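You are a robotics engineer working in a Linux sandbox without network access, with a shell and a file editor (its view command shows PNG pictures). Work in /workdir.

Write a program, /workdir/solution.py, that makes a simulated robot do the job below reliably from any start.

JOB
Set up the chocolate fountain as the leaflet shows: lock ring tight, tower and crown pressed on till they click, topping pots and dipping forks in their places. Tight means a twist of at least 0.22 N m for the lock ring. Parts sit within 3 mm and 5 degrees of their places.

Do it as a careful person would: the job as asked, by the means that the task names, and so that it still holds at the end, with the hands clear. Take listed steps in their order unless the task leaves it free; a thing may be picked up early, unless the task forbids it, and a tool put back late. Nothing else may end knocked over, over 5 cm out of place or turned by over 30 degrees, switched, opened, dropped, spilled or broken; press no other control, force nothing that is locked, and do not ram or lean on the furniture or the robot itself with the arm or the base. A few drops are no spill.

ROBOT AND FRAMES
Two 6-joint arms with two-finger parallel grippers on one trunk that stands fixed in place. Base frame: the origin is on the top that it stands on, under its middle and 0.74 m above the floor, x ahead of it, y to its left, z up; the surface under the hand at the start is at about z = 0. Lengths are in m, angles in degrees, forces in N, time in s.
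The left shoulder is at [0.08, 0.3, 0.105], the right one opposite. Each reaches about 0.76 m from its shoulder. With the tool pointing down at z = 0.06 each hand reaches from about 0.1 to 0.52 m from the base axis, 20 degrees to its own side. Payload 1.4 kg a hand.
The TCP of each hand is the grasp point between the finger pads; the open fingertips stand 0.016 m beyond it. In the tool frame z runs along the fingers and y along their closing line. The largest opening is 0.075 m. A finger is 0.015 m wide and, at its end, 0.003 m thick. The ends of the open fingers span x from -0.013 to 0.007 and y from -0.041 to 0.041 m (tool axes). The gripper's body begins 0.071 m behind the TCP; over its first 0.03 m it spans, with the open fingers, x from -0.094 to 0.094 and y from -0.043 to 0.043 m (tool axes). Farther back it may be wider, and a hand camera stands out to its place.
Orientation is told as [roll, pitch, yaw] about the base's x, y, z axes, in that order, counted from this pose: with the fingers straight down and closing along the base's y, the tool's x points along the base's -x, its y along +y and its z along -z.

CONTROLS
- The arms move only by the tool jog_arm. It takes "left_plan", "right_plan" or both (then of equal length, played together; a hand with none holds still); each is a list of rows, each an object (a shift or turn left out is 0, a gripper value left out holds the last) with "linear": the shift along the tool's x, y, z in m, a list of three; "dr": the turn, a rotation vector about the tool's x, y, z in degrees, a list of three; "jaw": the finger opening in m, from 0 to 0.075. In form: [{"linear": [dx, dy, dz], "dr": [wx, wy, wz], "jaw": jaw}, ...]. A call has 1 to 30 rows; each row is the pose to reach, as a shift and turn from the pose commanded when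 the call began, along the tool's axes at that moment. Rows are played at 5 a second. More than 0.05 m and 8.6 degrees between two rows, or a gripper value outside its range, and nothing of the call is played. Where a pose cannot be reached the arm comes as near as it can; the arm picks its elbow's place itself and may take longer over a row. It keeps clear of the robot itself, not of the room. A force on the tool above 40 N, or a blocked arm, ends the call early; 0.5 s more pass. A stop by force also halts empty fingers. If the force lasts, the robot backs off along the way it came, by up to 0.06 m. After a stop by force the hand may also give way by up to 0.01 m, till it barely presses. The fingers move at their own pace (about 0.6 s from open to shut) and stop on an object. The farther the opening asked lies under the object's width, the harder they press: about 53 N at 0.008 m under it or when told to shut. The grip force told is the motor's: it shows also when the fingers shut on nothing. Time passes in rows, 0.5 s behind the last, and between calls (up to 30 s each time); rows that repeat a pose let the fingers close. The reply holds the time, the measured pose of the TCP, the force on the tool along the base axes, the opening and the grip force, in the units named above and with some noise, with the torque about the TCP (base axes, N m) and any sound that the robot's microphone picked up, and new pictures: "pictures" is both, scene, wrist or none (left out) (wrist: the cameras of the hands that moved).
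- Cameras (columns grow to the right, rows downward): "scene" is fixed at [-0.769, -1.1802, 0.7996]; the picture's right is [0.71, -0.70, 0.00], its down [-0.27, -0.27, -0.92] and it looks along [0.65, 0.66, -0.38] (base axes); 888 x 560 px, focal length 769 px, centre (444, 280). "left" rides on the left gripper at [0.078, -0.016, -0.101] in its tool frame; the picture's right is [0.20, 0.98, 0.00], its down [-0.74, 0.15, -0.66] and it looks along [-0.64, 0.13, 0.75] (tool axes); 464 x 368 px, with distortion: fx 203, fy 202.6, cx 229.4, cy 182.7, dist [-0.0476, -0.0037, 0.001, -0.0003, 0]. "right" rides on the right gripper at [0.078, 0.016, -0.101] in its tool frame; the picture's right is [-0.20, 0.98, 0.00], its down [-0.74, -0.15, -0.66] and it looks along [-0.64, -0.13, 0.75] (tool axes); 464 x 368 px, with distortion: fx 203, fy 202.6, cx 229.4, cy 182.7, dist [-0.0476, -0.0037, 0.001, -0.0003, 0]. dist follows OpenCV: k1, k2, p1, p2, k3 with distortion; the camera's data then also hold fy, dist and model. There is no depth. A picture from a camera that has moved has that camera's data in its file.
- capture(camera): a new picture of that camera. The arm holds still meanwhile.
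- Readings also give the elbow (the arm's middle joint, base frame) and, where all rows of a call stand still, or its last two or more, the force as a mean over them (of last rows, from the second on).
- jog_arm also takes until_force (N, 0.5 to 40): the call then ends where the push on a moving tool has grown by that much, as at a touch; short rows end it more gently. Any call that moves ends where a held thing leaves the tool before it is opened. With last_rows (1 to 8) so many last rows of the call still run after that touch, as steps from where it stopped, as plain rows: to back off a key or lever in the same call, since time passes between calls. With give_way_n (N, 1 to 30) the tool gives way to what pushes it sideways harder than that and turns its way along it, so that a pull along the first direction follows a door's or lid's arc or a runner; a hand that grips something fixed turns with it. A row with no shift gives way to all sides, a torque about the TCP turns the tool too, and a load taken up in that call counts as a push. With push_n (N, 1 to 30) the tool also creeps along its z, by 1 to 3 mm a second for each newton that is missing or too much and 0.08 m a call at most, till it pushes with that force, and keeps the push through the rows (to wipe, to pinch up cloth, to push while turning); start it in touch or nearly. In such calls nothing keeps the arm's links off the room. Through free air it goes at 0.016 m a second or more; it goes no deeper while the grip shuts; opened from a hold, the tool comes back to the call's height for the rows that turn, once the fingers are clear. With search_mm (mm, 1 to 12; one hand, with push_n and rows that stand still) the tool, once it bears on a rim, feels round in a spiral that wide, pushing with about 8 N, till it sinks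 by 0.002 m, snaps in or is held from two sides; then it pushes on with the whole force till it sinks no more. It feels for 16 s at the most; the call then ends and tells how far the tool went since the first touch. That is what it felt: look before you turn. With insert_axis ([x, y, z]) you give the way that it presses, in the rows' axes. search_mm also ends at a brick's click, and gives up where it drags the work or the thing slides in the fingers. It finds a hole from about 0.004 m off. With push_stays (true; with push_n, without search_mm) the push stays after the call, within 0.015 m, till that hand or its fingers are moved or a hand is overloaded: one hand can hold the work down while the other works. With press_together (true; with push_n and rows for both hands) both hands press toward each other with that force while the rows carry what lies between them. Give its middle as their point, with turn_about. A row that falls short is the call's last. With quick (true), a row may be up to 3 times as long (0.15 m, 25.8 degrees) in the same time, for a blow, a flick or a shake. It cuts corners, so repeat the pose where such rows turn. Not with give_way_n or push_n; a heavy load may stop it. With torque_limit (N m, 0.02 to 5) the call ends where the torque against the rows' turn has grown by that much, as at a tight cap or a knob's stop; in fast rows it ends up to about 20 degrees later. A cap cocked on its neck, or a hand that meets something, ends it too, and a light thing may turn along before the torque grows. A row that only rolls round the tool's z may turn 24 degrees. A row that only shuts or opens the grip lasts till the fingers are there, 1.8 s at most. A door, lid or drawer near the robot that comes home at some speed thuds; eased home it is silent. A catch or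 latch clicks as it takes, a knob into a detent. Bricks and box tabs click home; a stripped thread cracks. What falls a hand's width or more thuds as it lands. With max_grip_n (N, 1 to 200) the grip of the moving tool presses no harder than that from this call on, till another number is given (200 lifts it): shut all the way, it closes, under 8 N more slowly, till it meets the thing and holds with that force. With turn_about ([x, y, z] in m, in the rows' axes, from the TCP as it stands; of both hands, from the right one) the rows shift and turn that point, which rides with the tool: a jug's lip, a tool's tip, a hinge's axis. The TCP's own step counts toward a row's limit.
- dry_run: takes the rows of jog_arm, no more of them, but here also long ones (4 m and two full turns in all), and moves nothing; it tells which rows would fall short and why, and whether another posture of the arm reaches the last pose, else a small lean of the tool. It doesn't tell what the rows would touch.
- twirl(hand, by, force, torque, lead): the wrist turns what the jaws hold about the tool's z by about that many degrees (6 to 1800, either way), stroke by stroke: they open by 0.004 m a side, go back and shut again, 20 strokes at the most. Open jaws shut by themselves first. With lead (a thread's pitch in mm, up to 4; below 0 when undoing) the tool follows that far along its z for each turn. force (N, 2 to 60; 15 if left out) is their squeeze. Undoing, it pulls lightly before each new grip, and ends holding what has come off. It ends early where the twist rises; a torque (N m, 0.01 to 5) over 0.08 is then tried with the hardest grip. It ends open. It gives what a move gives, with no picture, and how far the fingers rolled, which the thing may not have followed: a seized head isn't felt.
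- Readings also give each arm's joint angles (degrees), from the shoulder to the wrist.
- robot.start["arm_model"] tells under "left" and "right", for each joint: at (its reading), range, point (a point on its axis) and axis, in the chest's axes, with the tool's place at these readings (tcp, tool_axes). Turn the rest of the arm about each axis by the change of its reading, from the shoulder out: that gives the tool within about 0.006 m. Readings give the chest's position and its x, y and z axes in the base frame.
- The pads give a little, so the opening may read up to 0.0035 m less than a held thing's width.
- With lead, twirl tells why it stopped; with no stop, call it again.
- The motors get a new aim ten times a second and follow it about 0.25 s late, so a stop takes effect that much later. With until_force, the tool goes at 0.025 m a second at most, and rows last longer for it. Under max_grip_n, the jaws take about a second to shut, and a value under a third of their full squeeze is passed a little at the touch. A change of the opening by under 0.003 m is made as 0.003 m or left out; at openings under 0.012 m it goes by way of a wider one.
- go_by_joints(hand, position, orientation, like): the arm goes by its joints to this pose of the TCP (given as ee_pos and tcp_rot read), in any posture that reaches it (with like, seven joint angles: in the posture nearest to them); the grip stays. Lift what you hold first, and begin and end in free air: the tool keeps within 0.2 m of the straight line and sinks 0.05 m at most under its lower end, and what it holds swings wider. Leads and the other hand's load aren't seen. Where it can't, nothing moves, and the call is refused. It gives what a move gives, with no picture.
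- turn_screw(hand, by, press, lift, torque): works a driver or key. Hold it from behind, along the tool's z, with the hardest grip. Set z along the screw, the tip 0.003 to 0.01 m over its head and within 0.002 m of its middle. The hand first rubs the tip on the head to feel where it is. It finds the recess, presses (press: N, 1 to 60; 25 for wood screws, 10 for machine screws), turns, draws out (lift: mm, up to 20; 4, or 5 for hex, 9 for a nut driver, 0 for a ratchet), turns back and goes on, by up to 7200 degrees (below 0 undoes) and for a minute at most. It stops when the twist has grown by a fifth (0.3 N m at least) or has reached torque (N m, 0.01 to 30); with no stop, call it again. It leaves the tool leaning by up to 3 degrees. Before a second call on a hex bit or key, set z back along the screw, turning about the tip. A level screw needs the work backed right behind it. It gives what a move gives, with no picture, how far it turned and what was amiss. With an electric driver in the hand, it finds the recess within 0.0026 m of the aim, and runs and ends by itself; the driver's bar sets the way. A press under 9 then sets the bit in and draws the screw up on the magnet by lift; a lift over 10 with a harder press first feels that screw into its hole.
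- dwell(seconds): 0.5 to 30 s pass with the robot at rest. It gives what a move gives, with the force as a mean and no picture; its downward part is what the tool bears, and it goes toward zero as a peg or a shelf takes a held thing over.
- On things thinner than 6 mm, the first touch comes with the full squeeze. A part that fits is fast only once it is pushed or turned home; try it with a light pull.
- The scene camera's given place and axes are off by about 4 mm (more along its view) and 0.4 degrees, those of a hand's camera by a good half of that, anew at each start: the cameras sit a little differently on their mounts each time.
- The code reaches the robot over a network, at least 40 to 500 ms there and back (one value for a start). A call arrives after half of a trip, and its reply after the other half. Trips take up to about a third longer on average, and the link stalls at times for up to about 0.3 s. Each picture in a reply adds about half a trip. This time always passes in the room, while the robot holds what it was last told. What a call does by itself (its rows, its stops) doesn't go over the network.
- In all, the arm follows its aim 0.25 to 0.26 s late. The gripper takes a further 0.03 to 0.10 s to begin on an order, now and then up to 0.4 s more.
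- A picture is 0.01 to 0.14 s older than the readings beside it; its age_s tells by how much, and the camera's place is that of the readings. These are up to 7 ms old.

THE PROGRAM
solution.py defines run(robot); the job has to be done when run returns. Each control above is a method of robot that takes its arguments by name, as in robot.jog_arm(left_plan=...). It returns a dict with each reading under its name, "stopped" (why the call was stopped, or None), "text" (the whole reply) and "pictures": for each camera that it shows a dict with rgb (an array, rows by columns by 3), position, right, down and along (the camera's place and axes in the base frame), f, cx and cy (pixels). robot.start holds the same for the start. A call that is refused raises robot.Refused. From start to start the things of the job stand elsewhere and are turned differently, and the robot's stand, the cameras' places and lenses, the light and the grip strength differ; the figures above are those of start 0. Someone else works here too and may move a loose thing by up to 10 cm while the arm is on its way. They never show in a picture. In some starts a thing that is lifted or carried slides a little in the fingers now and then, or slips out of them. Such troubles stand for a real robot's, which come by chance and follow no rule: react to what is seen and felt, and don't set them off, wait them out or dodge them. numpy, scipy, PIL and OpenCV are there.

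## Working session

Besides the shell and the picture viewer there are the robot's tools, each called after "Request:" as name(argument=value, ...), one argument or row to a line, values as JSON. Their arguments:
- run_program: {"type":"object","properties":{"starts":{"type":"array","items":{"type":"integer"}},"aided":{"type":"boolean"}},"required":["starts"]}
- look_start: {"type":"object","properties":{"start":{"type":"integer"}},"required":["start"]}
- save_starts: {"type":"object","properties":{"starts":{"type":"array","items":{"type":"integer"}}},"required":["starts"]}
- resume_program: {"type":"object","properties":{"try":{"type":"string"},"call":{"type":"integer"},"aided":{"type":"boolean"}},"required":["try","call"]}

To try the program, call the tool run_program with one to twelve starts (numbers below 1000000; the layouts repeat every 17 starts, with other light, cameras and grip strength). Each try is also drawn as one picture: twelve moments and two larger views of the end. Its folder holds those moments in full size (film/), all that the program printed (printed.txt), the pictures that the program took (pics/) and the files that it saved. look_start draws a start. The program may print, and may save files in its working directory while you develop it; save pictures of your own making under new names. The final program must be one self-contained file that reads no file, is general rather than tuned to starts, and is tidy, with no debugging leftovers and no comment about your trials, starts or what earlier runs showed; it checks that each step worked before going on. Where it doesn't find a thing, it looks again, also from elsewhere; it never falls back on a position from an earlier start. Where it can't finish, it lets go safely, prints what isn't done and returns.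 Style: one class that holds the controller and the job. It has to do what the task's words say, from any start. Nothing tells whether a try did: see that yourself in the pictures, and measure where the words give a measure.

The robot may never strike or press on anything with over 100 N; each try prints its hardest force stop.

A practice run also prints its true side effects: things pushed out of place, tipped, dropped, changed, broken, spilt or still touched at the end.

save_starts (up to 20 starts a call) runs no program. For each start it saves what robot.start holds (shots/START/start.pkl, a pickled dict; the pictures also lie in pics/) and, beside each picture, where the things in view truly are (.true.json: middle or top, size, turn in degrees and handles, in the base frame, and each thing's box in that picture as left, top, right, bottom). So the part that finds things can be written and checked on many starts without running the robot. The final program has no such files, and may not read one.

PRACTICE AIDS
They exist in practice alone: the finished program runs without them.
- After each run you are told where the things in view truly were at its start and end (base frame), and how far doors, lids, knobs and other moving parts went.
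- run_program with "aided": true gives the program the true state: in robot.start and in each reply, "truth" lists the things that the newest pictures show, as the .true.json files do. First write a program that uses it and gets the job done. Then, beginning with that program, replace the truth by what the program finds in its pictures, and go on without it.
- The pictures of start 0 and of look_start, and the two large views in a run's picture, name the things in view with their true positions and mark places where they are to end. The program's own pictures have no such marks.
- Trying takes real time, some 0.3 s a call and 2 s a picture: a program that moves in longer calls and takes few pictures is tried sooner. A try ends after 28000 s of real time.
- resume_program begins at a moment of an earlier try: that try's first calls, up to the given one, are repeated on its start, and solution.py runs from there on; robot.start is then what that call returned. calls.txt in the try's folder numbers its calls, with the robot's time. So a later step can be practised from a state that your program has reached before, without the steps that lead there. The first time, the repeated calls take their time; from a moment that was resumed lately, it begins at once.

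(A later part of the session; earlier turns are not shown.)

```bash
cd /workdir; cat src/a_head* src/b_shapes* src/c_math* src/d_init*
```

```text
"""Sets up the chocolate fountain in the leaflet's order.

Lengths are in mm, angles in degrees and poses are 4 x 4 matrices. Every thing
has a shape model whose edges are fitted to the hand cameras' pictures. One
Kalman filter turns these fits into the things' poses and the arms' errors.
"""
from types import SimpleNamespace

import cv2
import numpy as np
from scipy.sparse.csgraph import dijkstra
from scipy.spatial.transform import Rotation

SIDE = {'left': 1, 'right': -1}
OTHER = {'left': 'right', 'right': 'left'}
UPPER_ARM, FOREARM, ELBOW_BEND, WRIST = 264.0, 252.24, 13.76, 74.0
TCP = (44.0, 0.0, 166.4)
JOINT_LOW = np.array([-148, -88, 26, -88, 2, -118])
JOINT_HIGH = np.array([173, 118, 175, 88, 178, 118])
GIVE = np.array([0.75, 0.78, 0.75, 2, 4, 6])  # degrees per N m
MAST = ((50, 0, 0), (-120, 0, 550))
OPEN = 75.0
BOARD = 8.0
BOARD_HALF = (170, 430)
PEG = (65, -135, 0)  # where the auger stands on the board
FAR = 75
EASY = 11
LIFT = 45.0
PITCH = 2.0
TIGHT = 0.5
PARKED = np.array([-15, -35, 85, 70, 90, 0.0])

# An arm's errors in the filter: joint offsets, sag of four joints per N m, the
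# foot's pose, the camera's pose, and what is left over at the present posture.
OFFSETS, SAG, FOOT, MOUNT, REST = (slice(0, 6), slice(6, 10), slice(10, 16),
                                   slice(16, 22), slice(22, 28))
ARM_MEAN = np.r_[np.zeros(6), 0.05, 0.1, 0.35, 1.0, np.zeros(18)]
ARM_SPREAD = np.r_[0.7, 1, 1, 3, 3, 3, 0.06, 0.12, 0.3, 0.5, 6, 4, 3, 0.5, 0.7, 0.3,
                   2, 2, 2, 0.3, 0.3, 0.3, 0.6, 0.6, 0.6, 0.15, 0.15, 0.15]
SCALE_SPREAD = 0.6  # per cent, of how large a thing looks

# A finger in slices along the tool's z: z, least x, thickness.
FINGER = ((16, -7, 3), (8, -13, 4.5), (0, -20, 6), (-10, -31, 8.5), (-20, -42, 12),
          (-33, -60, 17), (-45, -100, 22), (-58, -100, 25), (-70, -48, 25))
FINGER_EDGE = 6.0

# Round bodies are closed (radius, height) outlines: up the outside, down the inside.
HOUSING = [(0, 9), (67.6, 9), (60.2, 64.9), (56.4, 69.2), (7.06, 69.2), (7.06, 87), (2.9, 87),
           (2.9, 100), (0.8, 103), (0, 103)]
SEAT = [(29, 9), (29, 15.8), (25.9, 15.8), (25.9, 9)]
HOLE = [(11.3, 44.6), (11.3, 44.9), (5.7, 44.9), (5.7, 44.6)]
BASIN = [(8.7, 0), (59, 0), (65.6, 2), (70.3, 5.8), (73.3, 11.3), (77.8, 28.8), (81.6, 29.6), (81.6, 30),
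         (76.3, 30), (71, 11.5), (68.5, 7), (64.5, 4.2), (59, 3.2), (8.7, 3.2)]
RING = [(8.5, 0), (23.5, 0), (23.5, 13), (12.6, 13), (13.1, 17), (11.6, 22), (8.5, 22)]
AUGER = [(0, 0), (6.3, 0), (6.3, 13.5), (4.5, 13.5), (4.5, 106), (6.3, 106), (6.3, 121), (4, 124), (0, 124)]
TOWER = [(14.2, 0), (23, 0), (23, 34.8), (20.5, 34.8), (20.5, 64.9), (18, 64.9), (18, 94.8), (15.5, 94.8),
         (15.5, 120), (13.2, 120)]
LARGE = [(58, 0), (57.2, 5.5), (53.8, 10), (48.3, 13.9), (39, 17.1), (23.7, 18.8), (23.7, 29),
         (20.9, 29), (20.9, 17)]
MEDIUM = [(47, 0), (46, 5.8), (43.6, 9.3), (39.6, 12.5), (33, 15.5), (21.1, 16.7), (21.1, 27),
          (18.4, 27), (18.4, 15)]
SMALL = [(36, 0), (35.3, 5.4), (33.7, 8.4), (30.3, 11.7), (26.1, 13.2), (18.6, 14.5), (18.6, 25),
         (15.9, 25), (15.9, 13)]
CROWN = [(16.2, 0), (18.6, 0), (18.6, 11.5), (25, 20.8), (24.7, 21), (16.4, 11.4), (12.1, 11.4),
         (12.1, 8), (16.2, 8)]
POT = [(0, 0), (22.9, 0), (23.5, 32), (21.3, 32), (21.3, 24.5), (0, 24.5)]
FORK = [(0, 0), (1.6, 0), (1.6, 64), (3.8, 64), (5.9, 69.7), (6, 101.7), (3.9, 105), (0, 105)]

SEATS = {'white pot': (-124.3, 34.5), 'pink pot': (-124.3, -34.5)}
HOLES = {'yellow fork': (125.4, 40), 'teal fork': (125.4, 0), 'red fork': (125.4, -40)}
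SOUGHT = ['basin', 'auger', 'large tier', 'medium tier', 'small tier', 'lock ring', 'pink pot', *HOLES,
          'tower', 'crown', 'white pot']
STACKED = ['large tier', 'medium tier', 'small tier', 'crown']
# Things that can lie on their sides: the lean of the axis, and the height of its middle.
LYING = {'tower': (94.8, 20.9), 'auger': (90, 12.2), **dict.fromkeys(HOLES, (86.4, 4.9))}
SHAPES = {
    'base': dict(outline=HOUSING, colour='pink',
                 extras=[(SEAT, at) for at in SEATS.values()] + [(HOLE, at) for at in HOLES.values()],
                 boxes=[((-160, -72, 0), (160, 72, 9), 20), ((108.4, -58, 9), (142.4, 58, 44.6), 0)]),
    'basin': dict(outline=BASIN, colour='pale'),
    'lock ring': dict(outline=RING, colour='dark'),
    'auger': dict(outline=AUGER, colour='pale', helix=(12.05, 15, 106, 17.6)),
    'tower': dict(outline=TOWER, colour='pale'),
    'large tier': dict(outline=LARGE, colour='pale'),
    'medium tier': dict(outline=MEDIUM, colour='pale'),
    'small tier': dict(outline=SMALL, colour='pale'),
    'crown': dict(outline=CROWN, colour='pale'),
    'white pot': dict(outline=POT, colour='pale'),
    'pink pot': dict(outline=POT, colour='pink'),
    'yellow fork': dict(outline=FORK, colour='yellow'),
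    'teal fork': dict(outline=FORK, colour='teal'),
    'red fork': dict(outline=FORK, colour='red'),
}


def twist(v):
    """Poses from rows of a shift and a rotation vector."""
    v = np.asarray(v, float)
    pose = shift(v[..., 0], v[..., 1], v[..., 2])
    turns = Rotation.from_rotvec(v[..., 3:].reshape(-1, 3), degrees=True)
    pose[..., :3, :3] = turns.as_matrix().reshape(v.shape[:-1] + (3, 3))
    return pose


def untwist(pose):
    turns = Rotation.from_matrix(pose[..., :3, :3].reshape(-1, 3, 3)).as_rotvec(degrees=True)
    return np.concatenate([pose[..., :3, 3], turns.reshape(pose.shape[:-2] + (3,))], -1)


def shift(x, y, z):
    pose = np.tile(np.eye(4), np.broadcast(x, y, z).shape + (1, 1))
    pose[..., 0, 3], pose[..., 1, 3], pose[..., 2, 3] = x, y, z
    return pose


def turn(axis, angle):
    i, j = {'x': (1, 2), 'y': (2, 0), 'z': (0, 1)}[axis]
    pose = np.tile(np.eye(4), np.shape(angle) + (1, 1))
    pose[..., i, i] = pose[..., j, j] = cos(angle)
    pose[..., j, i], pose[..., i, j] = sin(angle), -sin(angle)
    return pose


def inverse(pose):
    back = pose.copy()
    back[..., :3, :3] = np.swapaxes(pose[..., :3, :3], -1, -2)
    back[..., :3, 3] = -np.einsum('...ji,...j->...i', pose[..., :3, :3], pose[..., :3, 3])
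    return back


def carry(pose, points):
    """Rows of points, moved by one pose or by each of many."""
    return points @ np.swapaxes(pose[..., :3, :3], -1, -2) + pose[..., None, :3, 3]


def lean(pose):
    """The angle between a pose's z and the vertical."""
    return np.degrees(np.arccos(np.clip(pose[..., 2, 2], -1, 1)))


def sin(angle):
    return np.sin(np.radians(angle))


def cos(angle):
    return np.cos(np.radians(angle))


def atan(y, x):
    return np.degrees(np.arctan2(y, x))


def norm(v):
    return np.sqrt(np.einsum('...i,...i', v, v))


def to_segment(points, a, b):
    a, along = np.asarray(a, float), np.subtract(b, a)
    share = np.clip((points - a) @ along / (along @ along), 0, 1)
    return norm(points - a - share[..., None] * along)



def up(height, pose):
    return shift(0, 0, height) @ pose


def nudge(pose, by):
    """Poses shifted along the room's axes and turned about them."""
    origin = shift(pose[..., 0, 3], pose[..., 1, 3], pose[..., 2, 3])
    return origin @ twist(by) @ inverse(origin) @ pose


def respin(pose, like):
    """A pose turned about its own z to come nearest to another."""
    between = inverse(pose) @ like
    return pose @ turn('z', atan(between[1, 0] - between[0, 1], between[0, 0] + between[1, 1]))


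def pinch(height, tilt, depth=10):
    """A tool's pose in a round thing's frame: its axis passes the fingers `depth` beyond the TCP.

    A positive tilt lowers the camera's side.
    """
    return shift(0, 0, height) @ turn('y', 180 - tilt) @ shift(0, 0, -depth)


def grips(width, opening, poses):
    return [SimpleNamespace(width=width, opening=opening, pose=pose, cost=cost) for pose, cost in poses]


# The ways to take each thing, with what speaks against each.
PRESSING = {
    'tower': grips(31, 56, [(pinch(105, tilt), tilt / 20) for tilt in (25, 35, 45)]),
    'crown': grips(49, 70, [(pinch(18, tilt, 6), abs(tilt - 25) / 10) for tilt in (15, 25, 35)]),
}
GRIPS = {
    'basin': grips(6, 32, [(shift(0, 76.5 * side, 24) @ turn('x', -15 * side) @ pinch(0, tilt, 4), tilt / 10)
                           for side in (-1, 1) for tilt in (0, 15, 30)]),
    'lock ring': grips(46.8, 68, [(pinch(8.5, 0), 0), (pinch(10, 15), 4)]),
    'auger': grips(12.8, 36, [(pinch(116, tilt), abs(tilt - 30) / 10) for tilt in (20, 30, 40, 50)])
    + grips(12.8, 36, [(pinch(114, tilt, 9), 4) for tilt in (-40, -25, 60, 70, 80)]),
    'tower': PRESSING['tower']
    + [grip for height, width in ((20, 46), (50, 41), (80, 36), (107, 31))
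       for grip in grips(width, width + 22, [(pinch(height, tilt, 6), abs(tilt - 45) / 15 + abs(height - 75) / 20)
                                             for tilt in (-110, -95, -75, -60, 55, 65, 75, 85, 95, 110, 125)])],
    'large tier': grips(47.2, 68, [(pinch(27, tilt), abs(tilt - 40) / 10) for tilt in (0, 20, 30, 40, 50)]),
    'medium tier': grips(42.2, 64, [(pinch(25, tilt), abs(tilt - 30) / 10) for tilt in (0, 20, 30, 40)]),
    'small tier': grips(37.4, 60, [(pinch(23, tilt), abs(tilt - 30) / 10) for tilt in (0, 20, 30, 40)]),
    'crown': PRESSING['crown'] + grips(49, 70, [(pinch(18, 0, 6), 3)]),
    **dict.fromkeys(SEATS, grips(47, 66, [(pinch(23, tilt, 8), abs(tilt) / 15) for tilt in (-15, 0, 15, 30, 40)])),
    **dict.fromkeys(HOLES, grips(12, 30, [(pinch(88, tilt, 6), abs(tilt) / 15) for tilt in (-20, 0, 15, 30, 45, 60)])
                    + grips(12, 30, [(pinch(82, tilt, 12), 6) for tilt in (-60, 65, 80)])),
}


def berth(at, clear, gates, end=0):
    """Where a thing goes, and heights above that: where it's free to go sideways, where it's
    lined up just over each narrow part, and where it's let go."""
    return SimpleNamespace(at=at, clear=clear, gates=gates, end=end)


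# The places on the base, in the leaflet's order. A tier slides its last way by itself.
PLACES = {
    'basin': berth((0, 0, 70), 43, (21,)),
    'lock ring': berth((0, 0, 73), 40, (18,), 6),
    'auger': berth((0, 0, 88), 25, (19,)),
    'tower': berth((0, 0, 87), 133, (111, 12)),
    'large tier': berth((0, 0, 105), 116, (64, 33), 33),
    'medium tier': berth((0, 0, 137), 84, (59, 33), 33),
    'small tier': berth((0, 0, 169), 52, (28,), 28),
    'crown': berth((0, 0, 199.3), 22, (12,)),
    **{name: berth((*at, 10), 20, (11,)) for name, at in SEATS.items()},
    **{name: berth((*at, 12.4), 46, (37,)) for name, at in HOLES.items()},
}
# Where to try a narrow part: how far aside, and at what angle to the camera's line of sight.
TRIALS = [(0, 0), (1.6, 0), (1.6, 180), (1.6, 90), (1.6, 270), (3.2, 0), (3.2, 180),
          (2.8, 55), (2.8, 235), (2.8, 125), (2.8, 305)]
class Fountain:
    """The controller and the job."""

    def __init__(self, robot):
        self.robot = robot
        self.reading = dict(robot.start)
        self.random = np.random.default_rng(0)
        self.model = {name: self.build(**shape) for name, shape in SHAPES.items()}
        self.aim = {hand: self.read_pose(hand) for hand in SIDE}
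        self.mount = {hand: inverse(self.aim[hand]) @ self.told_camera(robot.start['pictures'][hand])
                      for hand in SIDE}
        self.jaw = dict.fromkeys(SIDE, OPEN)
        self.lag = {hand: np.zeros(6) for hand in SIDE}
        self.give = {hand: np.zeros(6) for hand in SIDE}
        self.anchor, self.bearer, self.last_seen, self.hold = {}, {}, {}, {}
        self.board, self.board_doubt, self.floor = np.array([345.0, 30, 0]), 50.0, 135.0
        self.wood = dict.fromkeys(SIDE, np.float32([0.21, -0.32]))
        self.sounds, self.detour, self.witness = '', False, None
        self.slot, size = {}, 0
        for name in [*SIDE, *SHAPES]:
            count = len(ARM_MEAN) if name in SIDE else 6
            self.slot[name], size = np.arange(size, size + count), size + count
        self.scale = {name: size + index for index, name in enumerate(SHAPES)}
        self.state = np.zeros(size + len(SHAPES))
        self.spread = np.diag(np.r_[np.zeros(size + 1), np.full(len(SHAPES) - 1, SCALE_SPREAD ** 2)])
        self.posture = {hand: self.joints(hand) for hand in SIDE}
        for hand in SIDE:
            self.state[self.slot[hand]] = ARM_MEAN
            self.reset(self.slot[hand], np.diag(ARM_SPREAD ** 2))

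    # ---- Kinematics ----

    def read_pose(self, hand):
        """The tool's pose as the motors tell it."""
        roll, pitch, yaw = self.reading[hand + '_tcp_rot']
        place = 1000 * np.array(self.reading[hand + '_ee_pos'])
        return shift(*place) @ turn('z', yaw) @ turn('y', pitch) @ turn('x', roll) @ turn('y', 180)

    def opening(self, hand):
        return 1000 * self.reading[hand + '_finger_gap']

    def joints(self, hand):
        return self.told_joints(hand, self.read_pose(hand))

    @staticmethod
    def chain(hand, q, foot=np.eye(4)):
        """The frames of the shoulder, the elbow, the two wrist joints and the tool."""
        side = SIDE[hand]
        q = np.moveaxis(np.asarray(q, float), -1, 0)
        shoulder = shift(60, 300 * side, 105) @ foot @ turn('z', -side * q[0]) @ shift(20, 0, 0)
        elbow = shoulder @ turn('y', q[1]) @ shift(0, 0, UPPER_ARM)
        wrist = elbow @ turn('y', q[2] - ELBOW_BEND) @ shift(0, 0, FOREARM)
        swivel = wrist @ turn('y', q[3] + ELBOW_BEND) @ shift(0, 0, WRIST)
        tool = swivel @ turn('x', side * (90 - q[4])) @ turn('z', -side * q[5]) @ shift(*TCP)
        return shoulder, elbow, wrist, swivel, tool

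    @staticmethod
    def told_joints(hand, tool):
        """The joint angles at which the motors would tell these tool poses."""
        side = SIDE[hand]
        x, y, z = np.moveaxis((tool @ shift(*np.negative(TCP)))[..., :3, 3] - (60, 300 * side, 105), -1, 0)
        heading = atan(y, x)
        local = turn('z', -heading) @ tool
        pitch = atan(local[..., 0, 2], local[..., 2, 2]) % 360
        swivel = np.degrees(np.arcsin(np.clip(local[..., 1, 2], -1, 1)))
        out, up = np.hypot(x, y) - 20 - WRIST * sin(pitch), z - WRIST * cos(pitch)
        bend = (out ** 2 + up ** 2 - UPPER_ARM ** 2 - FOREARM ** 2) / (2 * UPPER_ARM * FOREARM)
        bend = np.degrees(np.arccos(np.clip(bend, -1, 1)))
        shoulder = atan(out, up) - atan(FOREARM * sin(bend), UPPER_ARM + FOREARM * cos(bend))
        elbow = bend + ELBOW_BEND
        return np.stack([-side * heading, shoulder, elbow, pitch - shoulder - elbow, 90 + side * swivel,
                         -side * atan(local[..., 1, 0], local[..., 1, 1])], -1)

    def links(self, hand, q, state=None):
        """Where the arm's frames truly are at these readings."""
        errors = (self.state if state is None else state)[..., self.slot[hand]]
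        q = np.asarray(q, float)
        pitch = q[..., 1:4].sum(-1)
        wrist = (0.98 + 0.6 * sin(q[..., 4])) * sin(pitch)
        elbow = wrist + 4.57 * sin(q[..., 1] + q[..., 2] - ELBOW_BEND)
        loads = np.stack([elbow + 7.9 * sin(q[..., 1]), elbow, wrist, 0.6 * cos(pitch) * -cos(q[..., 4])], -1)
        true = q + errors[..., OFFSETS]
        true[..., 1:5] += errors[..., SAG] * loads
        *frames, tool = self.chain(hand, true, twist(errors[..., FOOT]))
        return (*frames, tool @ twist(errors[..., REST]))

    def solve(self, hand, tool):
        """The readings at which the tool truly has these poses."""
        q = self.told_joints(hand, tool)
        for _ in range(3):
            q = self.told_joints(hand, self.chain(hand, q)[-1] @ inverse(self.links(hand, q)[-1]) @ tool)
        return q

    def joint_room(self, hand, q):
        """How far the joints are from their limits, both as read and truly."""
        offsets = self.state[self.slot[hand]][OFFSETS]
        return np.minimum(q + np.minimum(offsets, 0) - JOINT_LOW, JOINT_HIGH - q - np.maximum(offsets, 0)).min(-1)

    # ---- Shape models ----

    @staticmethod
    def build(outline, colour, extras=(), boxes=(), helix=None):
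        """A thing's edges, its surfaces and its distance fields."""
        curves, normals, cones, sides, fields = [], [], [], [], []
        for body, (x, y) in [(outline, (0, 0)), *extras]:
            corners = np.array(body, float)
            steps = np.roll(corners, -1, 0) - corners
            ways = steps / norm(steps)[:, None]
            for (r, z), (dr, dz), way, before in zip(corners, steps, ways, np.roll(ways, 1, 0)):
                if r > 2:
                    around = np.linspace(0, 360, int(6.3 * r))
                    curves.append(np.c_[x + r * cos(around), y + r * sin(around), z + 0 * around])
                    faces = np.array([way, before if way @ before > cos(38) else -way])
                    normals.append(carry(turn('z', around[1:]), np.c_[faces[:, 1], (0, 0), -faces[:, 0]]))
                if r + dr / 2 > 0:
                    cones.append((x, y, r, z, dr, dz or 0.01))
                if dz > 1.5:
                    shares = np.arange(1, np.hypot(dr, dz) - 0.5) / np.hypot(dr, dz)
                    sides += [(x, y, r + dr * s, z + dz * s, dr / dz) for s in shares]
            solid = np.zeros((2 * int(corners[:, 1].max() + 2 * FAR), 2 * int(corners[:, 0].max() + FAR)), np.uint8)
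            cv2.fillPoly(solid, [np.int32(np.round(2 * (corners + (0, FAR))))], 1)
            if body is outline:
                z, r = np.argwhere(solid).T / 2 - [[FAR], [0]]
                picks = np.searchsorted(np.cumsum(r), np.linspace(0, r.sum(), 42)[1:-1])
                around = 137.5 * np.arange(40)
                spots = np.c_[r[picks] * cos(around), r[picks] * sin(around), z[picks]]
            if helix:
                solid[2 * (FAR + helix[1]):2 * (FAR + helix[2]), :int(2 * helix[0])] = 1
            fields.append(((x, y), cv2.distanceTransform(1 - solid, cv2.DIST_L2, 5) / 2 - 3.0 * solid))
        for (x0, y0, z0), (x1, y1, z1), trim in boxes:
            lines = [((x0 + trim, y, z1), (x1 - trim, y, z1)) for y in (y0, y1)]
            lines += [((x, y0 + trim, z1), (x, y1 - trim, z1)) for x in (x0, x1)]
            lines += [((x, y, z0), (x, y, z1)) for x in (x0, x1) for y in (y0, y1) if not trim]
            curves += [np.linspace(a, b, int(norm(np.subtract(b, a)) / 2)) for a, b in lines]
        if helix:
            r, low, high, pitch = helix
            z = np.arange(low, high, pitch / 6.3 / r)
            curves.append(np.c_[r * cos(360 * z / pitch), r * sin(360 * z / pitch), z])
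        points = np.vstack([(c[1:] + c[:-1]) / 2 for c in curves])
        tangents = np.vstack([np.diff(c, axis=0) for c in curves])
        normals = np.vstack(normals)
        normals = np.vstack([normals, np.zeros((len(points) - len(normals), 2, 3))])
        radius, height = np.max(outline, 0)
        middle = np.array([0, 0, height / 2])
        return SimpleNamespace(points=points, tangents=tangents / norm(tangents)[:, None], normals=normals,
                               cones=np.array(cones),
                               sides=np.array(sides), boxes=[box[:2] for box in boxes], fields=fields,
                               radius=radius, height=height, middle=middle,
                               extent=norm(points - middle).max() + 5, colour=colour, spots=spots,
                               helix=helix)

    def gap(self, name, points):
        """The distance of points in a thing's frame from that thing, exact up to FAR."""
        model, gaps = self.model[name], []
        for (x, y), field in model.fields:
            row = np.clip(2 * (points[:, 2] + FAR) + 0.5, 0, field.shape[0] - 1)
            column = np.clip(2 * np.hypot(points[:, 0] - x, points[:, 1] - y) + 0.5, 0, field.shape[1] - 1)
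            gaps.append(field[row.astype(int), column.astype(int)])
        gaps += [norm(points - np.clip(points, low, high)) for low, high in model.boxes]
        return np.min(gaps, 0)

    def hides(self, name, points, eye):
        """Which points the thing hides from the eye, all in the thing's frame."""
        model = self.model[name]
        length = norm(eye - points)
        ray = (eye - points) / length[:, None]
        x, y, r, z, dr, dz = model.cones.T
        px, py, pz = points[:, :1] - x, points[:, 1:2] - y, points[:, 2:] - z
        wide, widening = r + pz * dr / dz, ray[:, 2:] * dr / dz
        a = ray[:, :1] ** 2 + ray[:, 1:2] ** 2 - widening ** 2 + 1e-12
        b = px * ray[:, :1] + py * ray[:, 1:2] - wide * widening
        square = b * b - a * (px * px + py * py - wide * wide)
        hidden = np.zeros(len(points), bool)
        for sign in (-1, 1):
            far = (sign * np.sqrt(np.maximum(square, 0)) - b) / a
            share = (pz + far * ray[:, 2:]) / dz
            hidden |= ((square > 0) & (far > 1.5) & (far < length[:, None]) & (share > 0) & (share < 1)).any(1)
        for low, high in model.boxes:
            one, other = (np.add(low, 0.4) - points) / (ray + 1e-9), (np.add(high, -0.4) - points) / (ray + 1e-9)
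            enters, leaves = np.minimum(one, other).max(1), np.maximum(one, other).min(1)
            hidden |= (enters < leaves) & (leaves > 0) & (enters < length)
        if model.helix:
            r, low, high, pitch = model.helix
            path = points[:, None] + np.linspace(1.5, 45, 30)[:, None] * ray[:, None]
            phase = np.floor(path[..., 2] / pitch - np.unwrap(np.arctan2(path[..., 1], path[..., 0])) / (2 * np.pi))
            within = (norm(path[..., :2]) < r) & (path[..., 2] > low) & (path[..., 2] < high)
            hidden |= (within[:, 1:] & (np.diff(phase) != 0)).any(1)
        return hidden

    def edges(self, name, seen, camera=None):
        """Points and tangents of the edges that show when the thing is at `seen` before a camera.

        Given the camera's pose, edges behind other things are left out too.
        """
        model = self.model[name]
        eye = inverse(seen)[:3, 3]
        stride = max(1, round(norm(eye - model.middle) / 160))
        x, y, r, z, slope = model.sides[::stride].T
        grazing = (r + slope * (eye[2] - z)) / (np.hypot(eye[0] - x, eye[1] - y) + 1e-9)
        facing = (model.normals[::stride] * (eye - model.points[::stride])[:, None]).sum(-1)
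        rim = facing.prod(1) <= 0
        points, tangents = [model.points[::stride][rim]], [model.tangents[::stride][rim]]
        for sign in (-1, 1):
            at = atan(eye[1] - y, eye[0] - x) + sign * np.degrees(np.arccos(np.clip(grazing, -1, 1)))
            points.append(np.c_[x + r * cos(at), y + r * sin(at), z][abs(grazing) < 0.98])
            tangents.append(np.c_[slope * cos(at), slope * sin(at), np.ones(len(z))][abs(grazing) < 0.98])
        points, tangents = np.vstack(points), np.vstack(tangents)
        shows = np.flatnonzero(~self.hides(name, points, eye))
        local = carry(seen, points[shows])
        cells = np.floor(80 * local[:, :2] / np.maximum(local[:, 2:], 1)) @ (1, 100000)
        shows = shows[np.sort(np.unique(cells, return_index=True)[1])]
        points, tangents = points[shows], tangents[shows]
        for other in self.anchor if camera is not None else ():
            into = inverse(self.pose(other)) @ camera
            near = to_segment(self.model[other].middle, into[:3, 3], carry(into @ seen, model.middle[None])[0])
            if other != name and near < model.extent + self.model[other].extent:
                shows = ~self.hides(other, carry(into @ seen, points), into[:3, 3])
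                points, tangents = points[shows], tangents[shows]
        return points, tangents
```

```bash
cd /workdir; cat src/e_vision*
```

```text
    # ---- Pictures ----

    @staticmethod
    def told_camera(picture):
        pose = shift(*(1000 * np.array(picture['position'])))
        axes = np.column_stack([picture['right'], picture['down'], picture['along']])
        pose[:3, :3] = Rotation.from_matrix(axes).as_matrix()
        return pose

    @staticmethod
    def project(view, points):
        """The pixels of points in the camera's frame."""
        lens = view.lens
        depth = np.maximum(points[..., 2], 1.0)
        x, y = points[..., 0] / depth, points[..., 1] / depth
        k1, k2, p1, p2, k3 = lens['dist']
        square = np.minimum(x * x + y * y, 3.0)
        scale = 1 + square * (k1 + square * (k2 + square * k3))
        return np.stack([lens['f'] * (x * scale + 2 * p1 * x * y + p2 * (square + 2 * x * x)) + lens['cx'],
                         lens['fy'] * (y * scale + 2 * p2 * x * y + p1 * (square + 2 * y * y)) + lens['cy']], -1)

    @staticmethod
    def pick_pixels(image, pixels, *layer):
        """An image's values at these pixels; outside it, those at its border."""
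        columns = np.clip(pixels[..., 0] + 0.5, 0, image.shape[1] - 1).astype(int)
        rows = np.clip(pixels[..., 1] + 0.5, 0, image.shape[0] - 1).astype(int)
        return image[(rows, columns, *layer)]

    def uncovered(self, view, tool, gap):
        """The part of a picture that a hand at this pose before the camera doesn't cover."""
        covered = np.ones(view.lens['rgb'].shape[:2], np.uint8)
        covered[3:-3, 3:-3] = 0
        pieces = [[(x, side * y, z) for z, back, thick in pair for x in (back, FINGER_EDGE)
                   for y in (gap / 2, gap / 2 + thick)] for pair in zip(FINGER, FINGER[1:]) for side in (-1, 1)]
        pieces.append([(x, y, z) for x in (-94, 8) for y in (-45, 45) for z in (-62, -160)])
        for piece in pieces:
            pixels = self.project(view, carry(tool, np.array(piece, float)))
            cv2.fillConvexPoly(covered, cv2.convexHull(np.int32(pixels)), 1)
        return cv2.dilate(covered, np.ones((7, 7), np.uint8)) == 0

    def look(self, hand):
        """Takes a picture with a hand's camera."""
        picture = self.robot.capture(camera=hand)['pictures'][hand]
        view = SimpleNamespace(hand=hand, q=self.joints(hand), lens=picture, maps={},
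                               mount=inverse(self.read_pose(hand)) @ self.told_camera(picture),
                               image=cv2.GaussianBlur(picture['rgb'].astype(np.float32), (0, 0), 0.7))
        view.free = self.uncovered(view, inverse(view.mount), self.opening(hand))
        if hand == self.witness:
            other = OTHER[hand]
            view.free &= self.uncovered(view, inverse(self.camera(view)) @ self.pose(other), self.opening(other))
        self.loosen(hand, np.exp(-norm(view.q - self.posture[hand]) / 25))
        self.posture[hand] = view.q
        return view

    def camera(self, view, state=None):
        state = self.state if state is None else state
        error = twist(state[..., self.slot[view.hand][MOUNT]])
        return self.links(view.hand, view.q, state)[-1] @ view.mount @ error

    @staticmethod
    def edge_map(view, blur):
        """How clearly, in per cent, an edge of each of eight directions passes near each pixel."""
        if blur not in view.maps:
            across, down = cv2.Sobel(view.image, -1, 1, 0) / 8, cv2.Sobel(view.image, -1, 0, 1) / 8
            layers = []
            for angle in np.arange(8) * 22.5:
                strength = norm(across * cos(angle) + down * sin(angle))
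                strength = np.maximum(strength - 1.5 * norm(down * cos(angle) - across * sin(angle)) - 1, 0)
                strength = np.float32(view.free * strength / (strength + 4))
                near = cv2.GaussianBlur(cv2.dilate(strength, np.ones((2 * blur - 1,) * 2)), (0, 0), 0.6 * blur)
                layers.append(np.int8(np.round(100 * (near - 0.7 * cv2.blur(near, (31, 31)))) * view.free))
            view.maps[blur] = np.stack(layers, -1)
        return view.maps[blur]

    @staticmethod
    def hues(rgb):
        """How much more red and how much more blue than green there is, as logarithms."""
        return np.log((rgb[..., ::2] + 4) / (rgb[..., 1:2] + 4))

    def colour_map(self, view, colour):
        """How well each pixel fits a colour, from 0 to 1; the board's wood serves as the reference."""
        if colour not in view.maps:
            red, blue = np.moveaxis(self.hues(view.image) - self.wood[view.hand], -1, 0)
            light = np.log((view.image[..., 1] + 4) / np.median(view.image[view.free, 1] + 4))
            ramp = lambda value, no, yes: np.clip((value - no) / (yes - no), 0, 1)
            fits = {'wood': lambda: ramp(np.hypot(red, blue), 0.2, 0.1),
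                    'pink': lambda: ramp(red, 0.0, 0.15) * ramp(blue, 0.12, 0.24),
                    'red': lambda: ramp(red, 0.4, 0.65),
                    'teal': lambda: ramp(red, -0.35, -0.55),
                    'yellow': lambda: ramp(blue, -0.3, -0.55) * ramp(red, 0.35, 0.2),
                    'pale': lambda: ramp(blue - red, 0.06, 0.16) * ramp(abs(red + 0.12), 0.25, 0.15),
                    'dark': lambda: ramp(light, -0.4, -0.7)}
            view.maps[colour] = np.float16(fits[colour]() * view.free)
        return view.maps[colour]

    def tint(self, view, name, seen):
        """The share of a thing's body that has its colour in the picture."""
        model = self.model[name]
        pixels = self.project(view, carry(seen, model.spots))
        fits = self.pick_pixels(self.colour_map(view, model.colour), pixels).sum(-1, dtype=float)
        return fits / (self.pick_pixels(view.free, pixels).sum(-1) + 2)

    def score(self, view, name, seen, guesses, blur, camera=None):
        """How well the picture bears out each of many poses before the camera, all near `seen`."""
        points, tangents = self.edges(name, seen, camera)
        stride = max(1, len(points) // 120)
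        points, tangents = points[::stride], tangents[::stride]
        pixels = self.project(view, carry(guesses, points))
        along = self.project(view, carry(seen, points + 0.1 * tangents)) - self.project(view, carry(seen, points))
        direction = np.round(atan(along[:, 0], -along[:, 1]) / 22.5).astype(int) % 8
        found = self.pick_pixels(self.edge_map(view, blur), pixels, direction)
        return found.sum(-1, dtype=float) / 100 / (len(points) + 5) + 0.15 * self.tint(view, name, guesses)

    def match(self, view, seen, points, tangents, reach):
        """Seeks each edge point in the picture, across the edge and up to `reach` pixels away."""
        pixels = self.project(view, carry(seen, points))
        shows = self.pick_pixels(view.free, pixels)
        points, pixels = points[shows], pixels[shows]
        if not len(points):
            return points, pixels, np.zeros(0), np.zeros(0, bool)
        along = self.project(view, carry(seen, points + 0.1 * tangents[shows])) - pixels
        along /= norm(along)[:, None] + 1e-9
        across = np.c_[-along[:, 1], along[:, 0]]
        steps = np.arange(-reach - 1, reach + 1.01, 0.5)
        lines = [np.float32(pixels[:, None] + steps[:, None] * across[:, None] + k * along[:, None])
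                 for k in (-1, 0, 1)]
        lines = np.array([cv2.remap(view.image, line, None, cv2.INTER_LINEAR) for line in lines])
        profile = lines.mean(0)
        rise = norm(profile[:, 2:] - profile[:, :-2])
        aslant = norm(lines[2] - lines[0])[:, 2:-2] / 2
        peak = (rise[:, 1:-1] >= rise[:, 2:]) & (rise[:, 1:-1] > rise[:, :-2]) & (rise[:, 1:-1] > 2 * aslant)
        merit = peak * np.sqrt(rise[:, 1:-1]) * np.exp(-0.5 * (steps[2:-2] / (0.6 * reach)) ** 2)
        rows, best = np.arange(len(points)), merit.argmax(1) + 1
        before, top, after = (rise[rows, best + k] for k in (-1, 0, 1))
        offset = steps[best + 1] + 0.25 * (before - after) / np.minimum(before - 2 * top + after, -1e-6)
        found = (merit.max(1) > 0) & (top > 2.5)
        return points, across, np.where(found, offset, 0), found

    def refine(self, view, name, seen, expected, doubt, camera=None, reaches=(4, 3, 2, 1.5, 1.5)):
        """Fits a thing's edges to the picture, starting at `seen` and drawn toward `expected`."""
        pull = np.linalg.inv(doubt + 1e-6 * np.eye(6))
        nudges = twist(np.vstack([np.zeros(6), 0.01 * np.eye(6)]))
        for reach in reaches:
            points, across, offset, found = self.match(view, seen, *self.edges(name, seen, camera), reach)
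            pixels = self.project(view, carry(seen @ nudges, points))
            slopes = ((pixels[1:] - pixels[0]) * across).sum(-1).T / 0.01
            strayed, step = untwist(inverse(expected) @ seen), np.zeros(6)
            for _ in range(3):
                weights = found / (1 + ((offset - slopes @ step) / (0.3 * reach)) ** 2) / 0.7 ** 2
                knows = slopes.T @ (slopes * weights[:, None])
                step = np.linalg.solve(knows + pull, slopes.T @ (weights * offset) - pull @ strayed)
            seen = seen @ twist(step)
        left = offset - slopes @ step
        hits = (found & (abs(left) < 0.7)).sum()
        strayed = untwist(inverse(expected) @ seen)
        return SimpleNamespace(seen=seen, knows=knows, urge=slopes.T @ (weights * left), hits=hits,
                               count=len(points), share=hits / (len(points) + 3), surprise=strayed @ pull @ strayed)

    # ---- The filter ----

    def reset(self, indices, doubt):
        self.spread[indices] = self.spread[:, indices] = 0
        self.spread[np.ix_(indices, indices)] = doubt

    def loosen(self, hand, kept):
        """Keeps only a share of the arm's left-over error, as after a change of posture."""
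        rest = self.slot[hand][REST]
        self.state[rest] *= kept
        self.spread[rest] *= kept
        self.spread[:, rest] *= kept
        self.spread[rest, rest] += (1 - kept ** 2) * ARM_SPREAD[REST] ** 2

    def held(self, hand):
        return next((name for name in self.anchor if self.bearer[name] == hand), None)

    def pose(self, name, state=None):
        """The pose in the room of a thing or a tool."""
        state = self.state if state is None else state
        if name in SIDE:
            return self.links(name, self.joints(name), state)[-1]
        pose = self.anchor[name] @ twist(state[..., self.slot[name]])
        return self.pose(self.bearer[name], state) @ pose if self.bearer[name] else pose

    def middle(self, name):
        return carry(self.pose(name), self.model[name].middle[None])[0]

    def suppose(self, name, pose, spread, bearer=None):
        """Starts a thing's estimate anew, on the board, on the base or in a hand."""
        self.anchor[name] = inverse(self.pose(bearer)) @ pose if bearer else pose
        self.bearer[name] = bearer
        self.state[self.slot[name]] = 0
        self.reset(self.slot[name], 0)
        self.unsettle(name, spread)

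    def unsettle(self, name, spread):
        """Widens the doubt about a thing: along and about the room's axes, or the tool's if it's held."""
        frame = self.pose(self.bearer[name]) @ shift(0, 0, 10) if self.bearer[name] in SIDE else shift(*self.middle(name))
        frame = inverse(self.pose(name)) @ frame
        slopes = untwist(frame @ twist(0.001 * np.diag(spread)) @ inverse(frame)) / 0.001
        self.spread[np.ix_(self.slot[name], self.slot[name])] += slopes.T @ slopes

    def predict(self, view, name, state):
        """A thing's pose before the camera, and how that changes with the state."""
        used = np.concatenate([self.slot[key] for key in {view.hand, name, self.bearer[name] or name}])
        used = np.append(used, self.scale[name])
        states = np.tile(state, (len(used) + 1, 1))
        states[np.arange(len(used)) + 1, used] += 0.001
        seen = inverse(self.camera(view, states)) @ self.pose(name, states)
        seen[:, :3, 3] *= 1 + states[:, self.scale[name], None] / 100
        slopes = np.zeros((6, len(state)))
        slopes[:, used] = untwist(inverse(seen[0]) @ seen[1:]).T / 0.001
        return seen[0], slopes

    def locate(self, view, name):
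        """The best fit of a thing within the doubt that the filter has of it."""
        expected, slopes = self.predict(view, name, self.state)
        doubt = slopes @ self.spread @ slopes.T + 1e-6 * np.eye(6)
        camera = self.camera(view)
        points = self.edges(name, expected, camera)[0]
        pixels = self.project(view, carry(expected, points))
        if self.pick_pixels(view.free, pixels).sum() < 12:
            return None
        root = np.linalg.cholesky(doubt)
        draws = self.random.normal(size=(1500, 6))
        wander = np.median(norm(self.project(view, carry(expected @ twist(draws[:40] @ root.T), points)) - pixels))
        starts = [expected]
        if wander > 1.5:
            for blur, scatter in ((3, 0), (2, 3.0), (1, 1.5)):
                if scatter:
                    draws = np.repeat(draws[:25], 30, 0) + self.random.normal(size=(750, 6)) * min(scatter / wander, 0.7)
                else:
                    draws *= 1.4
                merit = self.score(view, name, expected, expected @ twist(draws @ root.T), blur, camera)
                draws = draws[np.argsort(0.002 * norm(draws) ** 2 - merit)]
            starts += list(expected @ twist(draws[[0, 3, 12]] @ root.T))
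        fits = [self.refine(view, name, start, expected, doubt, camera) for start in starts]
        return max(fits, key=lambda fit: fit.share - 0.003 * fit.surprise)

    def absorb(self, view, name, fit):
        """Updates the filter with a fit."""
        soften = np.eye(6) + fit.knows @ np.diag([0.2, 0.2, 0.2, 0.15, 0.15, 0.15]) ** 2
        knows, urge = np.linalg.solve(soften, fit.knows), np.linalg.solve(soften, fit.urge)
        state = self.state
        for _ in range(3):
            seen, slopes = self.predict(view, name, state)
            before = untwist(inverse(fit.seen) @ seen) + slopes @ (self.state - state)
            gain = self.spread @ slopes.T @ np.linalg.inv(np.eye(6) + knows @ slopes @ self.spread @ slopes.T)
            state = self.state + gain @ (urge - knows @ before)
        self.state = state
        self.spread -= gain @ knows @ slopes @ self.spread
        self.spread = (self.spread + self.spread.T) / 2

    def observe(self, view, name, least=0.45):
        """Measures a thing in a picture; tells whether it was there, or None if its place doesn't show."""
        fit = self.locate(view, name)
        there = fit and bool(fit.share >= least and fit.surprise < 40)
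        if there:
            self.absorb(view, name, fit)
        return there
```

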